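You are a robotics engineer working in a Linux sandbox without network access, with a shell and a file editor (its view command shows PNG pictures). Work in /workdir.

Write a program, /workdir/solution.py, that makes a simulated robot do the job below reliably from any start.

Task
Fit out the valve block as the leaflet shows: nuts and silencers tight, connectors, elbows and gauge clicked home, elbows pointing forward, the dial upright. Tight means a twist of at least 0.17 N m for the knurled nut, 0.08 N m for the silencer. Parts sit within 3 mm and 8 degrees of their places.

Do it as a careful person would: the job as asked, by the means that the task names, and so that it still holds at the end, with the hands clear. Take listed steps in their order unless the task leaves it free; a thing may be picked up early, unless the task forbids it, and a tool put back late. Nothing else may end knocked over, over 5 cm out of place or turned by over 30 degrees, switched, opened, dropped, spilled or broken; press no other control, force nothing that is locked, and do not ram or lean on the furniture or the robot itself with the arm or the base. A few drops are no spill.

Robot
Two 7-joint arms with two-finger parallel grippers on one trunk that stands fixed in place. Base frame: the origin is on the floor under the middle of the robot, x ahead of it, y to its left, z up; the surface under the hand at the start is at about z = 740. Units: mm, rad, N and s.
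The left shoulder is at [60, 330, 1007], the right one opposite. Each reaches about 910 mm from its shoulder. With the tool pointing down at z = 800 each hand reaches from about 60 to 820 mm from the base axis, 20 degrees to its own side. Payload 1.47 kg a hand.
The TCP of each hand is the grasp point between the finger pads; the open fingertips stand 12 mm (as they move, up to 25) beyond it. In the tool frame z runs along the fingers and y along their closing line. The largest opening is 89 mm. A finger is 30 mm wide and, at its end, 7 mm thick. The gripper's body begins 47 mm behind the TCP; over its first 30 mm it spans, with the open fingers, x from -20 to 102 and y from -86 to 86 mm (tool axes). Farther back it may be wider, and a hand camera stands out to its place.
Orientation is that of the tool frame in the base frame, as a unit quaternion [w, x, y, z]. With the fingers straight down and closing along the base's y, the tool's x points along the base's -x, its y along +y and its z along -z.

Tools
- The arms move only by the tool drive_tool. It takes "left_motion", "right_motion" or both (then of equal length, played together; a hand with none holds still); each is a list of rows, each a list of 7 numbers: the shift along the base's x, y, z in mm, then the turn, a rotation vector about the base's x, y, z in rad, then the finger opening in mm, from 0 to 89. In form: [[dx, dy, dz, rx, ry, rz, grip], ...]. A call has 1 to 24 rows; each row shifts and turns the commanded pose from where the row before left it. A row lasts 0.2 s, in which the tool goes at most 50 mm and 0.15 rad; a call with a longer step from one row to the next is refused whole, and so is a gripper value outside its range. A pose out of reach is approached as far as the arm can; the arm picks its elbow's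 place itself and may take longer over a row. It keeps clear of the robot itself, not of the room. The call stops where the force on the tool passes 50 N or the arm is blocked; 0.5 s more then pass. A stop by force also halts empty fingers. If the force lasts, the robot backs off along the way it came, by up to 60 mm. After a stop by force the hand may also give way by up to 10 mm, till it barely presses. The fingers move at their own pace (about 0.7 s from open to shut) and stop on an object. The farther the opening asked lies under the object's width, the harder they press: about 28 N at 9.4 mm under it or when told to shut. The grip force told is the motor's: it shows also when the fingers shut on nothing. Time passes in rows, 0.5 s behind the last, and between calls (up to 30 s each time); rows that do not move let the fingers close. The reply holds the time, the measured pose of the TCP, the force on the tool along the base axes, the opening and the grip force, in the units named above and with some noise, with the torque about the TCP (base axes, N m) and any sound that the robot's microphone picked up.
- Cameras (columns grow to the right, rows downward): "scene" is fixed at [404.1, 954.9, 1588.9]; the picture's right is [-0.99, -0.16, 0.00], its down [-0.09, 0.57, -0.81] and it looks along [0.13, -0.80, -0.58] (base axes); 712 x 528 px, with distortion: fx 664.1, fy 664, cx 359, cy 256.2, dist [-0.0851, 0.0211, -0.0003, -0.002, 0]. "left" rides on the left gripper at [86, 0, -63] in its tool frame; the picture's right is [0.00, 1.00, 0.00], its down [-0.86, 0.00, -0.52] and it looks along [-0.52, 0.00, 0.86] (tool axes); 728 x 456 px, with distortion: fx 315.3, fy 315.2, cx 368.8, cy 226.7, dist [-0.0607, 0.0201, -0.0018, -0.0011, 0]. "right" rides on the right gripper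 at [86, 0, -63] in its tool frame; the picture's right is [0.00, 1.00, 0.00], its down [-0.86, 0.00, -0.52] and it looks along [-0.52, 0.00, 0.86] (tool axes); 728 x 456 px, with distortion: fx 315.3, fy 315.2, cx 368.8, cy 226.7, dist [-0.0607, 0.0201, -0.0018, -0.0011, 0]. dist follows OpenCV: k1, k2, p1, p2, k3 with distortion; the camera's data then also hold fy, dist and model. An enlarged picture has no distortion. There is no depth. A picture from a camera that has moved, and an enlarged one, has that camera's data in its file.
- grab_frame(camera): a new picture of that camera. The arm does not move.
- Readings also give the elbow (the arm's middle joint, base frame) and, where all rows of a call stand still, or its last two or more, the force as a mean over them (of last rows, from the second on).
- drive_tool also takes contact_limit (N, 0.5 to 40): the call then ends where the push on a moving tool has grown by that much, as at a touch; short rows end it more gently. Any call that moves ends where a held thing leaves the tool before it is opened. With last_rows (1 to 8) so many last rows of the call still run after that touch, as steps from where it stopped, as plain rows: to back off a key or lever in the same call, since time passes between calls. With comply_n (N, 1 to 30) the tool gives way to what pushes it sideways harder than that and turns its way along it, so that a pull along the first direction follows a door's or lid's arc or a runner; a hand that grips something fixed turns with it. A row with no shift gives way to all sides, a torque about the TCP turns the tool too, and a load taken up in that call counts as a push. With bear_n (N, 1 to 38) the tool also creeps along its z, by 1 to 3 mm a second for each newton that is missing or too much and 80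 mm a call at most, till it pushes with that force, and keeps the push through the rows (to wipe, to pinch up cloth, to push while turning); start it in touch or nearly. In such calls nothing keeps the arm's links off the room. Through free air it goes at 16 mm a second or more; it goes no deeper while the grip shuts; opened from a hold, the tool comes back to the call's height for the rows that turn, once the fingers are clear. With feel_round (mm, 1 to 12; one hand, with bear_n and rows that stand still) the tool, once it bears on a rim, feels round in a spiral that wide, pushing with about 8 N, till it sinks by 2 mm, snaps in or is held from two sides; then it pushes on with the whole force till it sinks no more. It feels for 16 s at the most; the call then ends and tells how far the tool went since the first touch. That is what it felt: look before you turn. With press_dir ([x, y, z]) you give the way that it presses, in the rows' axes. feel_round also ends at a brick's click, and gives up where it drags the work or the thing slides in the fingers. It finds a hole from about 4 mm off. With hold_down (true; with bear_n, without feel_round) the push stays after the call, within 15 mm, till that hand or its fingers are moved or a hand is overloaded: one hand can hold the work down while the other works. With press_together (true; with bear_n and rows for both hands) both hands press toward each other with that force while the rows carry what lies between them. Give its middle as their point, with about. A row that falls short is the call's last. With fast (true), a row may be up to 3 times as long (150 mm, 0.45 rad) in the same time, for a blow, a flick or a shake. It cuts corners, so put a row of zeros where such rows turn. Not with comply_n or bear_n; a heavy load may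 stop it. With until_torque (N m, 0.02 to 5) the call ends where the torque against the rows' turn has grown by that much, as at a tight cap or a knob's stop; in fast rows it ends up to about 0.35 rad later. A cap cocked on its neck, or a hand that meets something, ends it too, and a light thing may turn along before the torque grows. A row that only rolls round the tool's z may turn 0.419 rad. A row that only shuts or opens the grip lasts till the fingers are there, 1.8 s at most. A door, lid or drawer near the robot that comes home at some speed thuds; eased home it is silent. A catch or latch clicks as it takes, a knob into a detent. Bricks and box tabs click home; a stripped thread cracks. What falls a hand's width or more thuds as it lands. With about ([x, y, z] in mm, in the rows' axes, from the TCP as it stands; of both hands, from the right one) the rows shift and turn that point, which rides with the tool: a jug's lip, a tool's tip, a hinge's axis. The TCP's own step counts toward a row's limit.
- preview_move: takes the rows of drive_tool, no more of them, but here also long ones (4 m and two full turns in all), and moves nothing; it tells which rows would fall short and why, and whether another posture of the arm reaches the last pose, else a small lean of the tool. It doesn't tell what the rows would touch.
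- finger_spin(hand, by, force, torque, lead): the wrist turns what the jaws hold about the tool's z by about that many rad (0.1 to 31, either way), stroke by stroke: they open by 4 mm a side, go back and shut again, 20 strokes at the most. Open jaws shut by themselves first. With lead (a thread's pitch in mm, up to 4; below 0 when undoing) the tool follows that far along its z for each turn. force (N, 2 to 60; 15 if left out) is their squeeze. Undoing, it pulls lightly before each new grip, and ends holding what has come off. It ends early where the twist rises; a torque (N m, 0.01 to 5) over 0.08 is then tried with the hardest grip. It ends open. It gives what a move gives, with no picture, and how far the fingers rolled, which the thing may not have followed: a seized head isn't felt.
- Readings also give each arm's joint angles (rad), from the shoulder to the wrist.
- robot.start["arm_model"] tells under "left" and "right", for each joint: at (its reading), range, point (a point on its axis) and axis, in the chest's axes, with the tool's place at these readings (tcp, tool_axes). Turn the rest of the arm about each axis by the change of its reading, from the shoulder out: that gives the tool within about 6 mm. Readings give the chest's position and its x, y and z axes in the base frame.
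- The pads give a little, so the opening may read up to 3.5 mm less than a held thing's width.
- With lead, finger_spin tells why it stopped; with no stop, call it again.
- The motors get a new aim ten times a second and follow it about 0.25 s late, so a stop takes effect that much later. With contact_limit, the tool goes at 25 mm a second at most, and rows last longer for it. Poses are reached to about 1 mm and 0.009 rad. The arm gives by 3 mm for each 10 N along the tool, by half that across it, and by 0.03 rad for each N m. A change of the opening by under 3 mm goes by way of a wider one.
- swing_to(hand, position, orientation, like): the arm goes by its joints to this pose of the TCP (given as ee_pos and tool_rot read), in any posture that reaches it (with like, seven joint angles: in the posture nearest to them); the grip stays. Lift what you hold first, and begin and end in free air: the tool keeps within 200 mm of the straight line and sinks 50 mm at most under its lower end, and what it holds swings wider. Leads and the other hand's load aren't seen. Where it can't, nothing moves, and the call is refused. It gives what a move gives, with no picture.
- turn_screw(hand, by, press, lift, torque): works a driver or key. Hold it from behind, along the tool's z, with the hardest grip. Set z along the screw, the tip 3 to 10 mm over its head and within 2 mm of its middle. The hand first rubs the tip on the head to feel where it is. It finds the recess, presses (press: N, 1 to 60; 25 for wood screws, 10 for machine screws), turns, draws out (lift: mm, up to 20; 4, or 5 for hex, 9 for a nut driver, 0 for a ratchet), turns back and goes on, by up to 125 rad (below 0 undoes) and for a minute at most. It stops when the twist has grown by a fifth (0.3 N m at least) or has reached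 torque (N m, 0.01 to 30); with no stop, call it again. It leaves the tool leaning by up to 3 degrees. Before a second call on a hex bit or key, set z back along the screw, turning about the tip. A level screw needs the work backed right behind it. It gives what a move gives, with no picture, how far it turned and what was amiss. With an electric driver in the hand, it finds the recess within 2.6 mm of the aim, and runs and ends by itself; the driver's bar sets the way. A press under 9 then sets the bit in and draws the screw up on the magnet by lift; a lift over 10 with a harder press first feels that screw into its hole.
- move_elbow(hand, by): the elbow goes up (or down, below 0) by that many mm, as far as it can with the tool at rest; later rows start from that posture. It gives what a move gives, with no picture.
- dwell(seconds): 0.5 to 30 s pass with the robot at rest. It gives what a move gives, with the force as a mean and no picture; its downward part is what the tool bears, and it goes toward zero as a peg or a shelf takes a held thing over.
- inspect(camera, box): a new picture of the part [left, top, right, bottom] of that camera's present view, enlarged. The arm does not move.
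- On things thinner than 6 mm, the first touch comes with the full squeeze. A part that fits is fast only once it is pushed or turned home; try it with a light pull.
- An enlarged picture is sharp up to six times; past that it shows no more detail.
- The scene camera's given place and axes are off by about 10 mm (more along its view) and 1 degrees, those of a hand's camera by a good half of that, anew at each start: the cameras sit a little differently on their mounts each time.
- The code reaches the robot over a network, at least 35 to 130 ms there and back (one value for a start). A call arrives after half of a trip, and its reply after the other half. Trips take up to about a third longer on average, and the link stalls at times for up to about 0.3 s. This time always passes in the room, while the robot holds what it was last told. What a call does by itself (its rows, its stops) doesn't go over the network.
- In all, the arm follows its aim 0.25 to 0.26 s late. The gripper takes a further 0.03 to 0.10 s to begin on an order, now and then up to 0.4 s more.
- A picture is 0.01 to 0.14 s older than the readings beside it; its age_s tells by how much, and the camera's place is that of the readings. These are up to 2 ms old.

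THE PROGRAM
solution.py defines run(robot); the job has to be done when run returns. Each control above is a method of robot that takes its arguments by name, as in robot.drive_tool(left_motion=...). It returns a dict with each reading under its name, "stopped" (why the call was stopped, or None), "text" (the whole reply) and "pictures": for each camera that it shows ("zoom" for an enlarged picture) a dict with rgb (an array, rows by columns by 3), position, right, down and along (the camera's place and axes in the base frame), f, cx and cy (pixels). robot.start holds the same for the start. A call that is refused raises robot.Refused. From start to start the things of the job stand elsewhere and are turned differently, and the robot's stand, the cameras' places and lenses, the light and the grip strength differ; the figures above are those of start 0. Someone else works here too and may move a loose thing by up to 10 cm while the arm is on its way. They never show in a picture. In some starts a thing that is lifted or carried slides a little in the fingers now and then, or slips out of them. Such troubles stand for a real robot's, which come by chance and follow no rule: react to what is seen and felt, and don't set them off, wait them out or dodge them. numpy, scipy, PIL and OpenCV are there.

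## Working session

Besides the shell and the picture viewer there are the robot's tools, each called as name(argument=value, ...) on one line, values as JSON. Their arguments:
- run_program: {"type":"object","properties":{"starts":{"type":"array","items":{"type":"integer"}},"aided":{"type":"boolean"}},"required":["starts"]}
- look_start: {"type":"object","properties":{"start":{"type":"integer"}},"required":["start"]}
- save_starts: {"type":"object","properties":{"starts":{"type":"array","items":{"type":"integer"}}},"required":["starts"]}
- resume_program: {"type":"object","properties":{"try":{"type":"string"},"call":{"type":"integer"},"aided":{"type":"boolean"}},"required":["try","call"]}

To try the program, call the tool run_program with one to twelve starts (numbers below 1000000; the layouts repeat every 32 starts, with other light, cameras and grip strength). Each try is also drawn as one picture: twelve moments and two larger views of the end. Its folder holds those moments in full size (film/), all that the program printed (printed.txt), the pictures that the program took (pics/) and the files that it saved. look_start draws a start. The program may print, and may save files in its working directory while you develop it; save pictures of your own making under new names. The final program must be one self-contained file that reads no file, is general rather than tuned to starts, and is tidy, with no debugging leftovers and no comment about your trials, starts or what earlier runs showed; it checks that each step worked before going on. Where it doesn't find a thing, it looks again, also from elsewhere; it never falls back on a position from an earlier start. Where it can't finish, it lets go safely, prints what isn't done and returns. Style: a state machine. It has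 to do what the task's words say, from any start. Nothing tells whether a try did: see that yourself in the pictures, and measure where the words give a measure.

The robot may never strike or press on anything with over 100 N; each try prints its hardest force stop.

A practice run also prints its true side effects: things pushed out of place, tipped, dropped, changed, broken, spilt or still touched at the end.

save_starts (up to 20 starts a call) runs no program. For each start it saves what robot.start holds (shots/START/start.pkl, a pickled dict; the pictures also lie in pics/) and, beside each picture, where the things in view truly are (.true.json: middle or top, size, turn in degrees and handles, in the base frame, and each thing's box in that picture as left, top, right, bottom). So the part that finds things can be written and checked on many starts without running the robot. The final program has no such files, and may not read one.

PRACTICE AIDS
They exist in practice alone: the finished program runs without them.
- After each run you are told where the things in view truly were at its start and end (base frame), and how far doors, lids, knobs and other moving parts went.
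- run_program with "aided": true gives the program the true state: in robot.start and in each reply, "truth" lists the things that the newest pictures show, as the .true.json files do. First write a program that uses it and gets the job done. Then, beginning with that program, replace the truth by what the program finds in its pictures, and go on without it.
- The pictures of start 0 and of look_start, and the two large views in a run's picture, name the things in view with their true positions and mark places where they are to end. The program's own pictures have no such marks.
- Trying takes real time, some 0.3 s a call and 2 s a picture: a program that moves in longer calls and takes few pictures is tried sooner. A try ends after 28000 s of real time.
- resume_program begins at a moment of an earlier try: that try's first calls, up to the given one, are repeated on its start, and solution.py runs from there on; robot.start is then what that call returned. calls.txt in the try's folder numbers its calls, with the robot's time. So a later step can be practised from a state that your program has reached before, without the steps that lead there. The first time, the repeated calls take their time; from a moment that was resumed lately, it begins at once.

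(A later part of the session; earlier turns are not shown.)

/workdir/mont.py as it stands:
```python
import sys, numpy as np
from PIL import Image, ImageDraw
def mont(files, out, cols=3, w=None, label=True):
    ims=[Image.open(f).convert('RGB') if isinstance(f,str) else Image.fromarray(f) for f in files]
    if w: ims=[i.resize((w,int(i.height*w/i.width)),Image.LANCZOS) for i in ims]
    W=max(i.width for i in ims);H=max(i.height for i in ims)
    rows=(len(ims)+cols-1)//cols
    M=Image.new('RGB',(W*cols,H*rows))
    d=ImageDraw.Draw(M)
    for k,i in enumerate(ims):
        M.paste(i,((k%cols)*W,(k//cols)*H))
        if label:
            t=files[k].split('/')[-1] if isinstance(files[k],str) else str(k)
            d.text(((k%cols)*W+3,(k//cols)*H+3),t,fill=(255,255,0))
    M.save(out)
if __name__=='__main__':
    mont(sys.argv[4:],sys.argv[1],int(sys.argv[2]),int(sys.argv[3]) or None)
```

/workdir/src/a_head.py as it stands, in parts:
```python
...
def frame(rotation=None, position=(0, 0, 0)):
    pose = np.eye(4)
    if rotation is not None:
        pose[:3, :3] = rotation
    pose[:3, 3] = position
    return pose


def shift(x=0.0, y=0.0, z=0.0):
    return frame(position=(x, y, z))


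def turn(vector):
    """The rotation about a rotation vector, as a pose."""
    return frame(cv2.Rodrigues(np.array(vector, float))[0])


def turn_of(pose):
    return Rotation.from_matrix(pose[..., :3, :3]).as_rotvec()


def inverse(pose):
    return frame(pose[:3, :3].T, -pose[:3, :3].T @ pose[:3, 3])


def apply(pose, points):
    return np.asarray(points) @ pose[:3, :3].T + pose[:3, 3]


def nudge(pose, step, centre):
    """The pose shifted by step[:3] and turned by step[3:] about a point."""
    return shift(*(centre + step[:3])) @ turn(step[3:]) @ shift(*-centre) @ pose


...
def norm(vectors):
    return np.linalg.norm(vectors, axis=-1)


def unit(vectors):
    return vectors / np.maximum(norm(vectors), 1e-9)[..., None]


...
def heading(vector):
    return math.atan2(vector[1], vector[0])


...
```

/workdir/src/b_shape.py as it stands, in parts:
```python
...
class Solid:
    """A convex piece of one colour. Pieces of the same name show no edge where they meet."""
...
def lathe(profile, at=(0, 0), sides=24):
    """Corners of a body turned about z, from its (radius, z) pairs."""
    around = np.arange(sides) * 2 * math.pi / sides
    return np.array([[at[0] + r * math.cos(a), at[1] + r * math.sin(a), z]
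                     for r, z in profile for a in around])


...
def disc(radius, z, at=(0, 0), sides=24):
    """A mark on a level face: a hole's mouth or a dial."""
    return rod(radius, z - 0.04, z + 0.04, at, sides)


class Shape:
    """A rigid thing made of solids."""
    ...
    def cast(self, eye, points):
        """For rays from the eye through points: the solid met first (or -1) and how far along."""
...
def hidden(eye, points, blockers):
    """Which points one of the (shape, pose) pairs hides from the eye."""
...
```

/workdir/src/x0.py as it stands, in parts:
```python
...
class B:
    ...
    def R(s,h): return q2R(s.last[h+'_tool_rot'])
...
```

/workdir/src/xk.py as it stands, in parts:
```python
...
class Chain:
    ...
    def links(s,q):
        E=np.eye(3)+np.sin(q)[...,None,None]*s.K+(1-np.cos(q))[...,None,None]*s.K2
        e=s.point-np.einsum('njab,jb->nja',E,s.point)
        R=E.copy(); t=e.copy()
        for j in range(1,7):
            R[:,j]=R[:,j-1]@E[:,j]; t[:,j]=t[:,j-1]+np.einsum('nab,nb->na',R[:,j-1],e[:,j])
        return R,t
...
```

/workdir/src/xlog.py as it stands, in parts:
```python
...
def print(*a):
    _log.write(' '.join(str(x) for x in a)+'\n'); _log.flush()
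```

View /workdir/tmp/m.png

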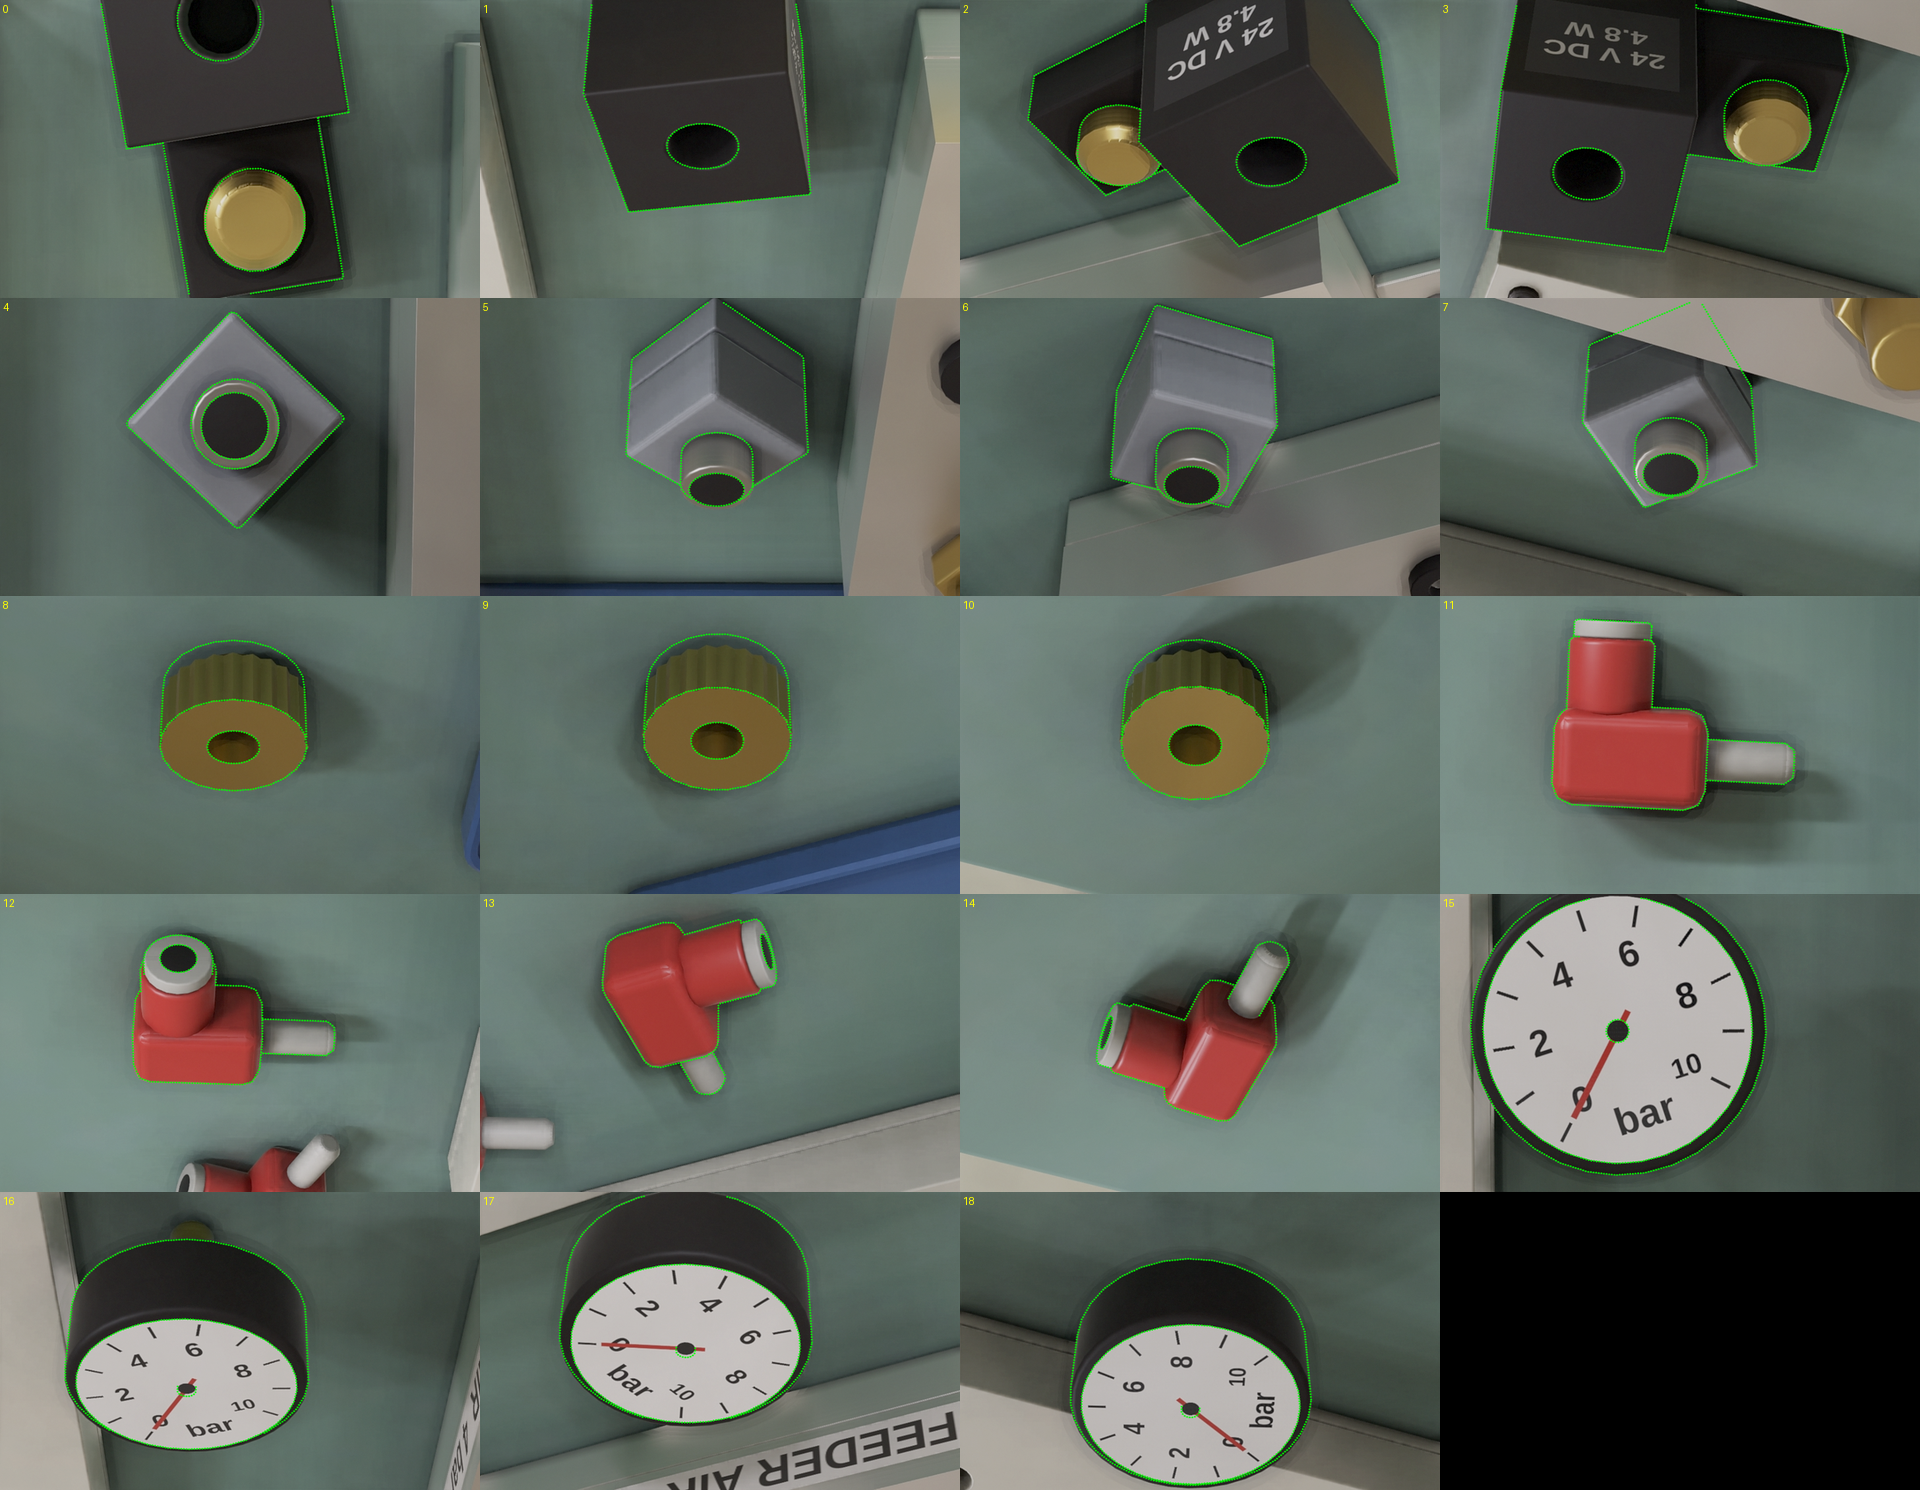

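```bash
cd /workdir; cat > tmp/arm.py <<'EOF'
exec(open('src/x0.py').read()); exec(open('src/xk.py').read())
import cv2,sys; sys.path.insert(0,'.')
from mont import mont
def proj(c,P):
    d=P-np.array(c['position']); z=d@np.array(c['along']); x=d@np.array(c['right'])/z; y=d@np.array(c['down'])/z
    k=c.get('dist',[0]*5); r2=x*x+y*y; s=1+k[0]*r2+k[1]*r2*r2
    return np.c_[x*s*c['f']+c['cx'],y*s*c['f']+c['cy']],c['f']/z
# link, x,y,z (rel. shoulder, zero config), r
SP=[(0,0,0,0,70),(1,0,85,0,62),(1,0,75,70,55),(1,0,30,140,55),(2,0,0,200,55),(2,52.5,0,293,60),(3,52.5,-70,293,52),(3,20,-60,350,50),(3,-10,-30,410,50),(4,-25,0,470,48),(4,-25,40,540,42),(4,-25,60,590,40),(4,-25,60,635,42),(5,-25,0,635,48),(5,-101,0,635,50),(5,-101,0,690,44)]
ims=[]
for s,hands in ((1,'lr'),(6,'lr'),(9,'lr'),(15,'lr'),(4,'l'),(14,'lr')):
    d=pickle.load(open(f'shots/{s}/start.pkl','rb')); c=d['pictures']['scene']; im=cv2.resize(c['rgb'],None,fx=1.3,fy=1.3)
    for h in ('left','right'):
        ch=Chain(d['arm_model'][h],d['chest position']); R,t=ch.links(np.array([d[h+'_joint angles']]))
        for l,x,y,z,r in SP:
            P=R[0,l]@(ch.point[0]+[x,y,z])+t[0,l]; u,k=proj(c,P[None])
            cv2.circle(im,tuple((u[0]*1.3).astype(int)),int(r*k[0]*1.3),[(255,0,0),(0,160,0),(0,0,255),(255,0,255),(0,200,200),(255,140,0)][l],1)
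    ims.append(im)
mont(ims,'tmp/m.png',2)
EOF
python3 tmp/arm.py
```

```text
(no output)
```

View /workdir/tmp/m.png

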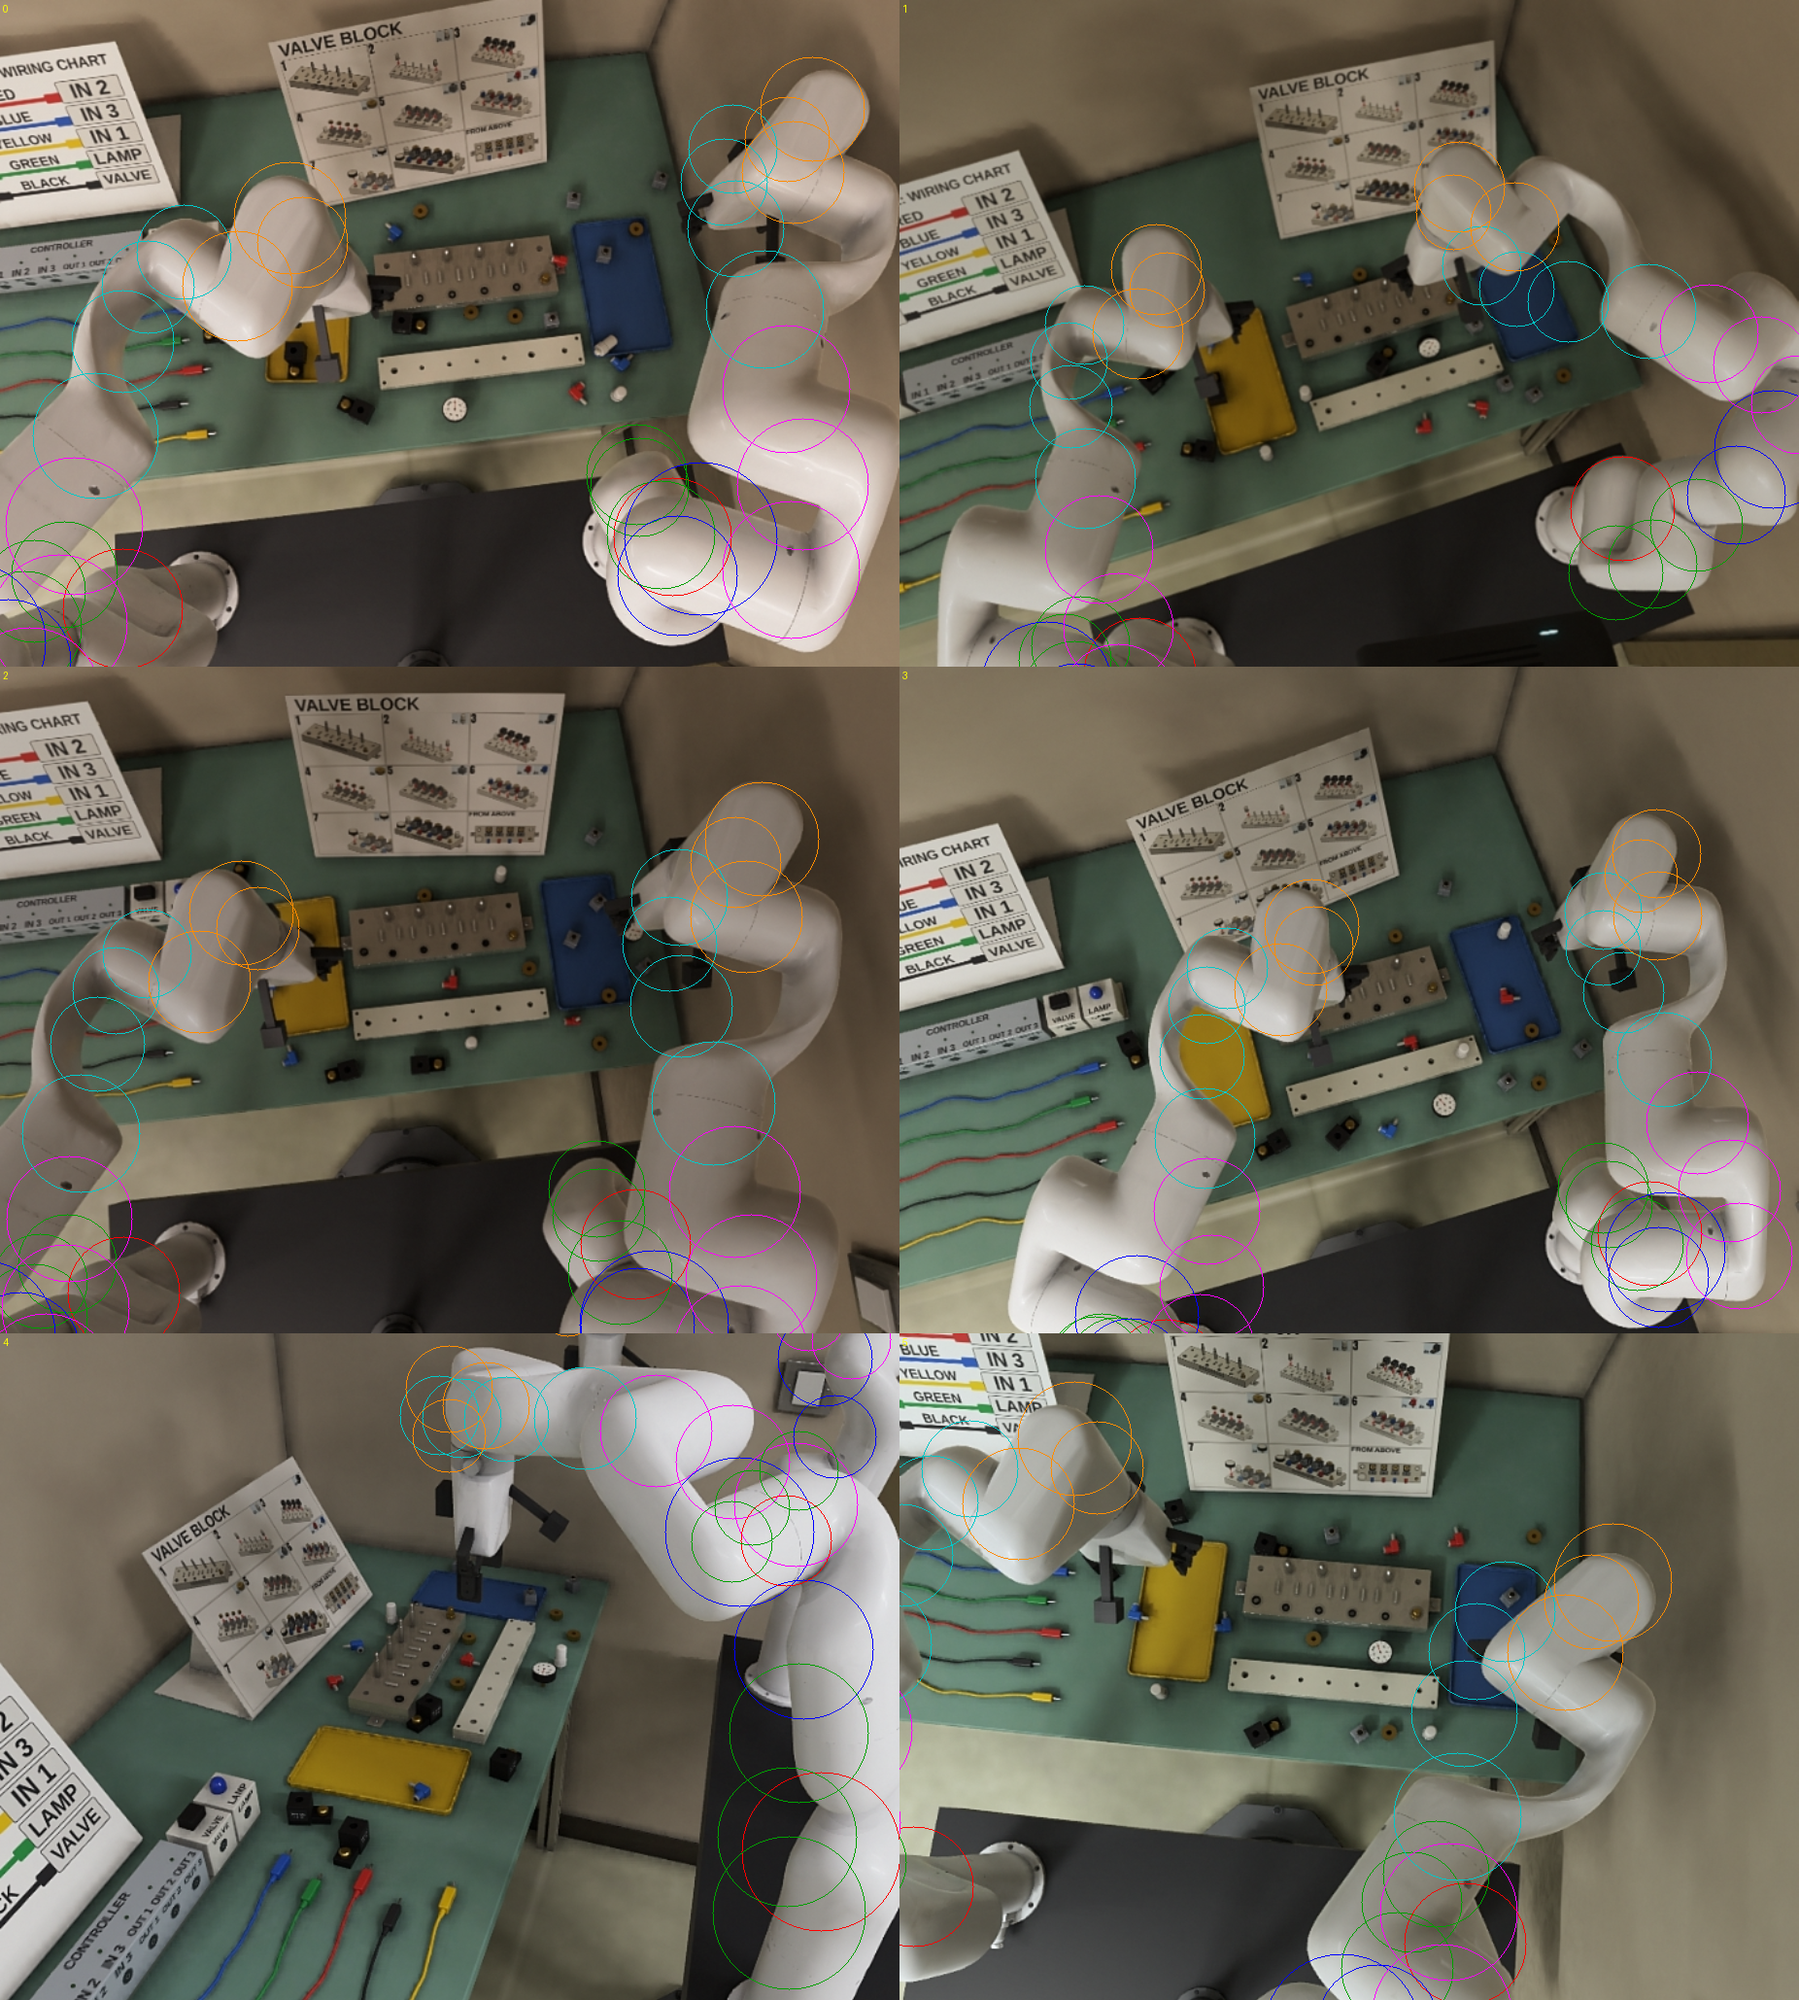

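```bash
cd /workdir; cat > src/c_models.py <<'EOF'
# ------------------------------------------------------------------------- the workplace
# The block's frame lies in the middle of its top face, x to the back and y to the left.

BENCH_Z = 740.0
BLOCK_HEIGHT = 30.0
RACK_X, RACK_TOP = -150.0, -10.0
STATIONS = (81.0, 27.0, -27.0, -81.0)
STEM_X, PORT_X, PORT_HEIGHT = 28.0, -36.0, 3.0
SILENCER_PORTS = ((28.0, 130.0), (28.0, -130.0))
GAUGE_PORT = (-28.0, 130.0)
RACK_HOLES = ((135, 5.3), (90, 3.7), (45, 3.7), (0, 3.7), (-45, 3.7), (-90, 5.3), (-145, 4.7))
RACK_SCREWS = [(RACK_X + x, y) for x in (-18, 18) for y in (-168, 153)]


def fixture_shape():
    """The valve block and the rack, which are both screwed to the bench."""
    rack = (RACK_X - 25, RACK_X + 25), (-175, 160)
    solids = [Solid(box((-50, 50), (-150, 150), (-BLOCK_HEIGHT, -0.1)), None, "flank"),
              Solid(box((-50, 50), (-150, 150), (-0.1, 0)), "any", "block"),
              Solid(box(*rack, (-BLOCK_HEIGHT, RACK_TOP - 0.1)), None, "flank"),
              Solid(box(*rack, (RACK_TOP - 0.1, RACK_TOP)), "any", "rack"),
              Solid(rod(7.5, 0, PORT_HEIGHT, GAUGE_PORT, 16), "any", "ring"),
              Solid(rod(9, 0, 7, (-28, -130), 8), None, "inlet"),
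              Solid(rod(5.5, 0, 19, (-28, -130), 8), None, "inlet")]
    for y in STATIONS:
        solids += [Solid(rod(6.5, 0, PORT_HEIGHT, (PORT_X, y), 16), "any", "ring"),
                   Solid(rod(5, 0, 32, (STEM_X, y), 16), "any", "stem"),
                   Solid(lathe([(4, 31), (4, 44), (3, 45)], (STEM_X, y), 12), "any", "stem")]
    solids += [Solid(disc(5.15, 0, at, 16), "any", "hole") for at in SILENCER_PORTS]
    solids += [Solid(disc(r, RACK_TOP, (RACK_X, y), 16), "any", "hole") for y, r in RACK_HOLES]
    solids += [Solid(rod(2.7, RACK_TOP, RACK_TOP + 0.9, at, 12), "any", "screw") for at in RACK_SCREWS]
    return Shape(solids)


FIXTURE = fixture_shape()
FIXTURE_MARKS = np.array([(PORT_X, y, 2) for y in STATIONS] + [(*GAUGE_PORT, 2)]
                         + [(*at, 0) for at in SILENCER_PORTS]
                         + [(RACK_X, y, RACK_TOP) for y, _ in RACK_HOLES]
                         + [(*at, RACK_TOP) for at in RACK_SCREWS])


EOF
cat > src/d_hand.py <<'EOF'
# ---------------------------------------------------------------------------------- the hand

CAMERA_IN_TOOL = frame(np.array([[0, -0.8559, -0.5171], [1, 0, 0], [0, -0.5171, 0.8559]]), (86, 0, -63))
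WIDEST = 89.0


def fingertip(opening):
    """How far the fingertips stand beyond the TCP: they ride on links 55 mm long."""
    return math.sqrt(55 ** 2 - (opening / 2 - 9) ** 2) - 30


def finger_pieces(opening):
    """Corners of the pads, their backs and the links, in the tool frame."""
    tip, gap = fingertip(opening), opening / 2
    knee_y, knee_z = 51 + 0.44 * opening, -35 - 0.35 * opening
    link = [(x, y, z) for x in (-13, 13) for y, z in
            ((gap + 3, tip - 46), (gap + 13, tip - 39), (knee_y, knee_z + 2), (knee_y, knee_z - 6), (30, -85))]
    left = [box((-15, 15), (gap, gap + 7), (tip - 40, tip)),
            box((-8, 8), (gap + 6, gap + 13), (tip - 46, tip - 7.5)), np.array(link)]
    return left + [piece * (1, -1, 1) for piece in left]


HAND_BODY = [np.vstack([box((-25, 25), (-50, 50), (-48, -47)), box((-36, 36), (-46, 46), (-150, -120))]),
             rod(39, -215, -150, sides=12),
             box((-56, -30), (-18, 18), (-122, -79)),
             box((72, 107), (-15, 15), (-97, -57)),
             np.vstack([box((30, 40), (-8, 8), (-128, -114)), box((72, 82), (-8, 8), (-97, -83))])]


EOF
cat > src/e_view.py <<'EOF'
# ----------------------------------------------------------------------------------- pictures

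class View:
    """A picture without distortion, and the pose of the camera that took it."""

    def __init__(self, picture, hand, mount, opening):
        self.rgb = picture["rgb"]
        self.hand = hand
        self.focal = float(picture["f"])
        self.middle = np.array([picture["cx"], picture["cy"]], float)
        self.size = np.array(self.rgb.shape[1::-1])
        axes = np.stack([picture["right"], picture["down"], picture["along"]], 1)
        self.told = frame(Rotation.from_matrix(axes).as_matrix(), picture["position"])
        self.opening = opening
        self.set_mount(mount)

    def set_mount(self, mount):
        """mount: where the camera truly sits, seen from where it is said to sit."""
        self.pose = self.told @ mount
        self.tool = self.told @ inverse(CAMERA_IN_TOOL)
        self.clear = np.ones(self.rgb.shape[:2], np.uint8)
        for piece in finger_pieces(self.opening):
            grown = piece + 1.5 * np.sign(piece - piece.mean(0))
            seen = apply(inverse(self.pose) @ self.tool, grown)
            seen[:, 2] = np.maximum(seen[:, 2], 15)
            outline = cv2.convexHull((seen[:, :2] / seen[:, 2:] * self.focal + self.middle).astype(np.int32))
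            cv2.fillConvexPoly(self.clear, outline, 0)

    @property
    def eye(self):
        return self.pose[:3, 3]

    def project(self, points):
        seen = apply(inverse(self.pose), points)
        return seen[..., :2] / np.maximum(seen[..., 2:], 1.0) * self.focal + self.middle

    def rays(self, pixels):
        flat = (np.asarray(pixels, float) - self.middle) / self.focal
        return np.concatenate([flat, np.ones_like(flat[..., :1])], -1) @ self.pose[:3, :3].T

    def on_level(self, pixels, z):
        rays = self.rays(pixels)
        return self.eye + rays * ((z - self.eye[2]) / np.minimum(rays[..., 2:], -1e-3))

    def scale_at(self, point):
        """Pixels to the mm."""
        return self.focal / max((point - self.eye) @ self.pose[:3, 2], 1.0)

    def shows(self, pixels, margin=0, past_fingers=True):
        inside = ((pixels >= margin) & (pixels < self.size - 1 - margin)).all(-1)
        if past_fingers:
            u, v = np.moveaxis(np.clip(pixels, 0, self.size - 1).astype(int), -1, 0)
            inside &= self.clear[v, u] > 0
        return inside

    def sample(self, image, points, outside=0):
        """An image of this view at a 2D array of points in space."""
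        return cv2.remap(image, self.project(points).astype(np.float32), None, cv2.INTER_LINEAR,
                         borderValue=outside)


def level_grid(xs, ys, z):
    x, y = np.meshgrid(xs, ys, indexing="ij")
    return np.stack([x, y, np.full_like(x, z, dtype=float)], -1)


EOF
cat > src/g_edges.py <<'EOF'
# ------------------------------------------------------------------------------ edge fitting

def outline(view, shape, pose, count, blockers=(), in_hand=False):
    """Points on the edges that a view should show of a shape: places, outward normals, solids."""
    rims = []
    for index, solid in enumerate(shape.solids):
        if solid.colour is None:
            continue
        corners = apply(pose, solid.corners)
        pixels = view.project(corners)
        start = cv2.convexHull(pixels.astype(np.float32), returnPoints=False)[:, 0]
        if len(start) > 2:
            end = np.roll(start, -1)
            rims.append(np.column_stack([corners[start], corners[end], pixels[end] - pixels[start],
                                         np.full(len(start), index)]))
    rims = np.vstack(rims)
    lengths = norm(rims[:, 3:6] - rims[:, :3])
    ends = np.cumsum(lengths)
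    along = (np.arange(count) + 0.5) * ends[-1] / count
    rim = np.searchsorted(ends, along)
    share = ((ends[rim] - along) / lengths[rim])[:, None]
    points = rims[rim, :3] * share + rims[rim, 3:6] * (1 - share)
    normals = unit(rims[rim, 7:5:-1] * (1, -1))
    owners = rims[rim, 8].astype(int)
    keep = view.shows(view.project(points), 4, not in_hand)
    points, normals, owners = points[keep], normals[keep], owners[keep]
    if len(points):
        back = inverse(pose)
        eye, outward = apply(back, view.eye), normals @ view.pose[:3, :2].T
        inner = shape.cast(eye, apply(back, points - 0.15 * outward))[0]
        outer = shape.cast(eye, apply(back, points + 0.4 * outward))[0]
        keep = (inner == owners) & (shape.labels[outer] != shape.labels[owners])
        keep[keep] = ~hidden(view.eye, points[keep], blockers)
    return points[keep], normals[keep], owners[keep]


def nearest_edges(view, pixels, normals, colours, reach):
    """How far along its normal each point has the likeliest edge (in pixels), and how clear it is."""
    steps = np.arange(-2 * reach - 3, 2 * reach + 3.01, 0.5)
    lines = pixels[:, None] + steps[:, None] * normals[:, None]
    sideways = normals[:, None, ::-1] * (1.2, -1.2)
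    profile = sum(cv2.remap(view.rgb, (lines + k * sideways).astype(np.float32), None, cv2.INTER_LINEAR,
                            borderMode=cv2.BORDER_REPLICATE).astype(np.float32) for k in (-1, 0, 1)) / 3
    profile = cv2.GaussianBlur(profile, (9, 1), 1.4)
    slope = norm(np.gradient(profile, 0.5, axis=1))
    peaks = (slope >= np.roll(slope, 1, 1)) & (slope > np.roll(slope, -1, 1))
    peaks[:, :4] = peaks[:, -4:] = False
    merit = peaks * np.minimum(slope, 20) * np.exp(-0.5 * (steps / reach) ** 2)
    merit *= colour_drop(view, profile, colours)
    best, rows = merit.argmax(1).clip(1, len(steps) - 2), np.arange(len(pixels))
    before, at, after = (slope[rows, best + k] for k in (-1, 0, 1))
    offsets = steps[best] + np.clip(0.25 * (before - after) / np.minimum(before - 2 * at + after, -1e-6), -0.5, 0.5)
    return offsets, np.minimum(1, at / 6) * (merit[rows, best] > 0)


@dataclass
class Fit:
    pose: np.ndarray
    support: float              # the share of the expected edges that the pictures show
    information: np.ndarray     # of a shift and a turn about the shape's centre


def fit_edges(shape, guess, views, reaches, spread, count=300, blockers=(), in_hand=False):
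    """Moves a shape until its edges lie on those of the pictures.

    reaches: how far to search in each round. spread: how far the guess may be off, as three
    shifts and three turns, or as a covariance matrix.
    """
    spread = np.asarray(spread, float)
    prior = np.linalg.inv(spread) if spread.ndim == 2 else np.diag(spread ** -2.0)
    anchor, pose = apply(guess, shape.centre), guess
    support, information = 0.0, np.zeros((6, 6))
    for reach in reaches:
        centre = apply(pose, shape.centre)
        information, pull, met, expected = np.zeros((6, 6)), np.zeros(6), 0.0, 0
        for view in views:
            points, normals, owners = outline(view, shape, pose, count, blockers, in_hand)
            if len(points) < 5:
                continue
            scale = view.scale_at(points.mean(0))
            colours = [shape.solids[k].colour for k in owners]
            offsets, clarity = nearest_edges(view, view.project(points), normals, colours, max(1.0, reach * scale))
            seen = apply(inverse(view.pose), points)
            slopes = np.column_stack([normals, -(normals * seen[:, :2]).sum(1) / seen[:, 2]])
            slopes = (slopes * view.focal / seen[:, 2:]) @ view.pose[:3, :3].T
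            rows = np.hstack([slopes, np.cross(points - centre, slopes)])
            noise = math.hypot(0.7, 0.25 * scale) * 2
            weights = clarity / (1 + (offsets / max(0.8, 0.7 * reach * scale)) ** 2) ** 2 / noise ** 2
            information += rows.T @ (rows * weights[:, None])
            pull += rows.T @ (weights * offsets)
            met += (clarity * (np.abs(offsets) < max(1.0, 0.5 * scale))).sum()
            expected += len(points)
        drift = np.concatenate([centre - anchor, turn_of(pose @ inverse(guess))])
        pose = nudge(pose, np.linalg.solve(information + prior, pull - prior @ drift), centre)
        support = met / max(expected, 20)
    return Fit(pose, support, information)


def match_marks(view, guess, extent):
    """Where the dark holes and rings of the fixture show best, near a guess: (pose, share seen)."""
    cell, border = 2.0, 110
    side = int(extent / cell) + border
    xs, ys = (guess[k, 3] + cell * np.arange(-side, side + 1) for k in (0, 1))
    darkness = {}
    for z in (1.0, RACK_TOP):
        grid = level_grid(xs, ys, guess[2, 3] + z)
        grey = view.sample(view.rgb, grid).astype(np.float32).mean(2)
        around = cv2.morphologyEx(grey, cv2.MORPH_CLOSE, np.ones((11, 11)))
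        dark = np.clip((around - grey) / (around + 20), 0, 0.35) * view.sample(view.clear, grid)
        dark = cv2.GaussianBlur(dark, (0, 0), 1.0)
        darkness[z] = cv2.dilate(dark, np.ones((3, 3))) - cv2.blur(dark, (13, 13))
    best = (-1.0, guess)
    span = 2 * (side - border) + 1
    for yaw in heading(guess[:3, 0]) + np.radians([-6, -4, -2, -1, 0, 1, 2, 4, 6]):
        votes = np.zeros((span, span), np.float32)
        for mark in apply(turn(yaw * Z), FIXTURE_MARKS):
            i, j = np.round(mark[:2] / cell).astype(int) + border
            votes += darkness[1.0 if mark[2] > -1 else RACK_TOP][i:i + span, j:j + span]
        i, j = np.unravel_index(votes.argmax(), votes.shape)
        if votes[i, j] > best[0]:
            best = (votes[i, j], shift(xs[i + border], ys[j + border], guess[2, 3]) @ turn(yaw * Z))
    return best[1], best[0] / (0.25 * len(FIXTURE_MARKS))


def sight_fixture(view, guess, extent):
    """The fixture's pose as one picture tells it, or None where too little of it shows."""
    pose, share = match_marks(view, guess, extent)
    if share < 0.2:
        return None
    fit = fit_edges(FIXTURE, pose, [view], (4, 3, 2, 1.2, 0.8, 0.6), [5, 5, 8, 0.015, 0.015, 0.02], 900)
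    return fit if fit.support > 0.5 else None


EOF
cat > tmp/lib.py <<'EOF'
import os; os.environ['OMP_NUM_THREADS']='1'
import glob,pickle,sys,time,json
for _f in sorted(glob.glob('/workdir/src/[a-w]_*.py')): exec(compile(open(_f).read(),_f,'exec'))
sys.path.insert(0,'/workdir')
from mont import mont
np.set_printoptions(suppress=True,precision=2,linewidth=170)
if 'colour_drop' not in globals():
    def colour_drop(view,profile,colours): return 1.0
def undist(c):
    if 'dist' not in c: return c
    K=np.array([[c['f'],0,c['cx']],[0,c['fy'],c['cy']],[0,0,1]]); K2=K.copy(); K2[1,1]=c['f']
    return {**c,'rgb':cv2.undistort(c['rgb'],K,np.array(c['dist']),None,K2)}
def draw(v,items,gamma=0.7,count=300,in_hand=False,im=None):
    if im is None: im=(255*(v.rgb/255.)**gamma).astype('u1')
    for shape,pose in items:
        P,_,_=outline(v,shape,pose,count,in_hand=in_hand)
        for p in v.project(P): cv2.circle(im,(int(round(p[0]*16)),int(round(p[1]*16))),10,(0,255,0),-1,cv2.LINE_AA,4)
    return im
EOF
cat > tmp/a.py <<'EOF'
exec(open('tmp/lib.py').read())
ims=[]
for s in range(16):
    d=pickle.load(open(f'shots/{s}/start.pkl','rb')); tops=[]
    for h in ('right','left'):
        v=View(undist(d['pictures'][h]),h,np.eye(4),89); t=time.time()
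        g=shift(580,-120,770)
        _,share=match_marks(v,g,250)
        f=sight_fixture(v,g,250)
        print(s,h,round(share,2),None if f is None else (f.pose[:3,3].round(1),np.degrees(turn_of(f.pose)).round(1),round(f.support,2)),round(time.time()-t,2))
        if f is None: continue
        G=apply(f.pose,level_grid(np.arange(420,-320,-2.),np.arange(600,-480,-2.),-30))
        tops.append((v.sample(v.rgb,G),v.sample(v.clear,G),G))
    im=np.zeros((370,540,3),'u1')
    for t,c,G in tops[::-1]:
        m=c>0
        if t is tops[0][0] and len(tops)>1: m[:,:190]&=tops[1][1][:,:190]==0
        im[m]=t[m]
    for x in range(-300,401,100): im[(420-x)//2,::5]=(255,255,0)
    for y in range(-400,600,100): im[::5,(600-y)//2]=(255,255,0)
    ims.append(im)
mont(ims,'tmp/m.png',4)
EOF
python3 tmp/a.py
```

```text
0 right 0.85 (array([ 661.1, -143.9,  774. ]), array([-0.1, -0.1, -0.4]), np.float32(0.95)) 0.52
0 left 0.93 (array([ 666.9, -135.2,  770.6]), array([-0. ,  0.4,  0. ]), np.float32(0.93)) 0.54
1 right 0.53 (array([ 520.2, -195.6,  770.9]), array([ 0.1,  0. , -0.4]), np.float32(0.7)) 0.47
1 left 0.75 None 0.46
2 right 0.94 (array([478.3, -88. , 763.6]), array([ 0.2, -0.7,  0.1]), np.float32(0.9)) 0.44
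2 left 0.95 (array([468.1, -91.3, 774.5]), array([-0.4, -0.2, -0.5]), np.float32(0.86)) 0.45
3 right 0.77 (array([672.3, -94.9, 772.2]), array([-0.5, -0.6,  0.4]), np.float32(0.98)) 0.43
3 left 0.86 (array([665.6, -94. , 767.6]), array([-0.2,  0.2,  0.3]), np.float32(0.92)) 0.53
4 right 0.86 (array([ 678.9, -197.1,  767.6]), array([-0.3, -0.5, -0.5]), np.float32(0.9)) 0.49
4 left 0.93 (array([ 670.5, -193.3,  766.2]), array([-0.2, -0.2, -0.2]), np.float32(0.92)) 0.47
5 right 0.95 (array([616.7, -90.9, 776.7]), array([0.2, 0.1, 0. ]), np.float32(0.97)) 0.51
5 left 0.86 (array([ 616.8, -101.8,  780.7]), array([-0.3, -0.3, -0.2]), np.float32(0.89)) 0.44
6 right 0.94 (array([ 518.9, -143.9,  773.6]), array([ 0. ,  0.1, -0.8]), np.float32(0.92)) 0.51
6 left 0.7 (array([ 519. , -135.1,  781. ]), array([ 0.2, -0.6,  0.1]), np.float32(0.91)) 0.49
7 right 0.87 (array([ 623. , -182.6,  777.9]), array([ 0.3, -0.3,  0.1]), np.float32(0.96)) 0.52
7 left 0.94 (array([ 615.4, -187.9,  769.7]), array([-0.3,  0.2, -0.1]), np.float32(0.93)) 0.46
8 right 0.81 (array([ 614.8, -188.1,  758.5]), array([ 0.3,  0.4, -0.2]), np.float32(0.8)) 0.44
8 left 0.94 (array([ 621.4, -192.2,  766.8]), array([0.3, 0.3, 0.3]), np.float32(0.91)) 0.48
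9 right 0.84 (array([ 573.3, -149.2,  779.5]), array([-0.4, -0.6, -0.4]), np.float32(0.91)) 0.5
9 left 0.79 (array([ 559.9, -140.3,  770.9]), array([ 0.5,  0.2, -0.6]), np.float32(0.87)) 0.46
10 right 0.85 (array([630. , -88.7, 763.6]), array([ 0.4, -0.4, -0.4]), np.float32(0.93)) 0.47
10 left 0.96 (array([623.1, -87.2, 771.1]), array([-0.2,  0.2, -0.2]), np.float32(0.87)) 0.38
11 right 0.77 (array([569. , -90.6, 781.5]), array([-0. , -0.3,  0.4]), np.float32(0.88)) 0.36
11 left 0.86 (array([572.7, -93.6, 767.1]), array([-0.1,  0.4,  0.3]), np.float32(0.82)) 0.32
12 right 0.81 (array([ 670.9, -135.3,  773.4]), array([ 0.1, -0.3,  0.7]), np.float32(0.94)) 0.35
12 left 0.95 (array([ 665.6, -137.7,  767.8]), array([-0.2,  0. ,  0.2]), np.float32(0.94)) 0.32
13 right 0.81 (array([ 619.5, -147.6,  766.2]), array([-0.1,  0.8,  0.3]), np.float32(0.53)) 0.35
13 left 0.87 (array([ 617.4, -134.4,  762. ]), array([0.3, 0.3, 0.1]), np.float32(0.81)) 0.32
14 right 0.88 (array([ 566. , -138.8,  773.4]), array([-0. ,  0.3, -0.3]), np.float32(0.92)) 0.32
14 left 0.8 (array([ 556.7, -142.6,  776.3]), array([-0.4,  0.4,  0.1]), np.float32(0.88)) 0.32
15 right 0.74 (array([571.6, -86.6, 770.7]), array([0.4, 0. , 0. ]), np.float32(0.92)) 0.32
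15 left 0.9 (array([572.2, -80.7, 776.2]), array([ 0.3,  0. , -0. ]), np.float32(0.88)) 0.31
```

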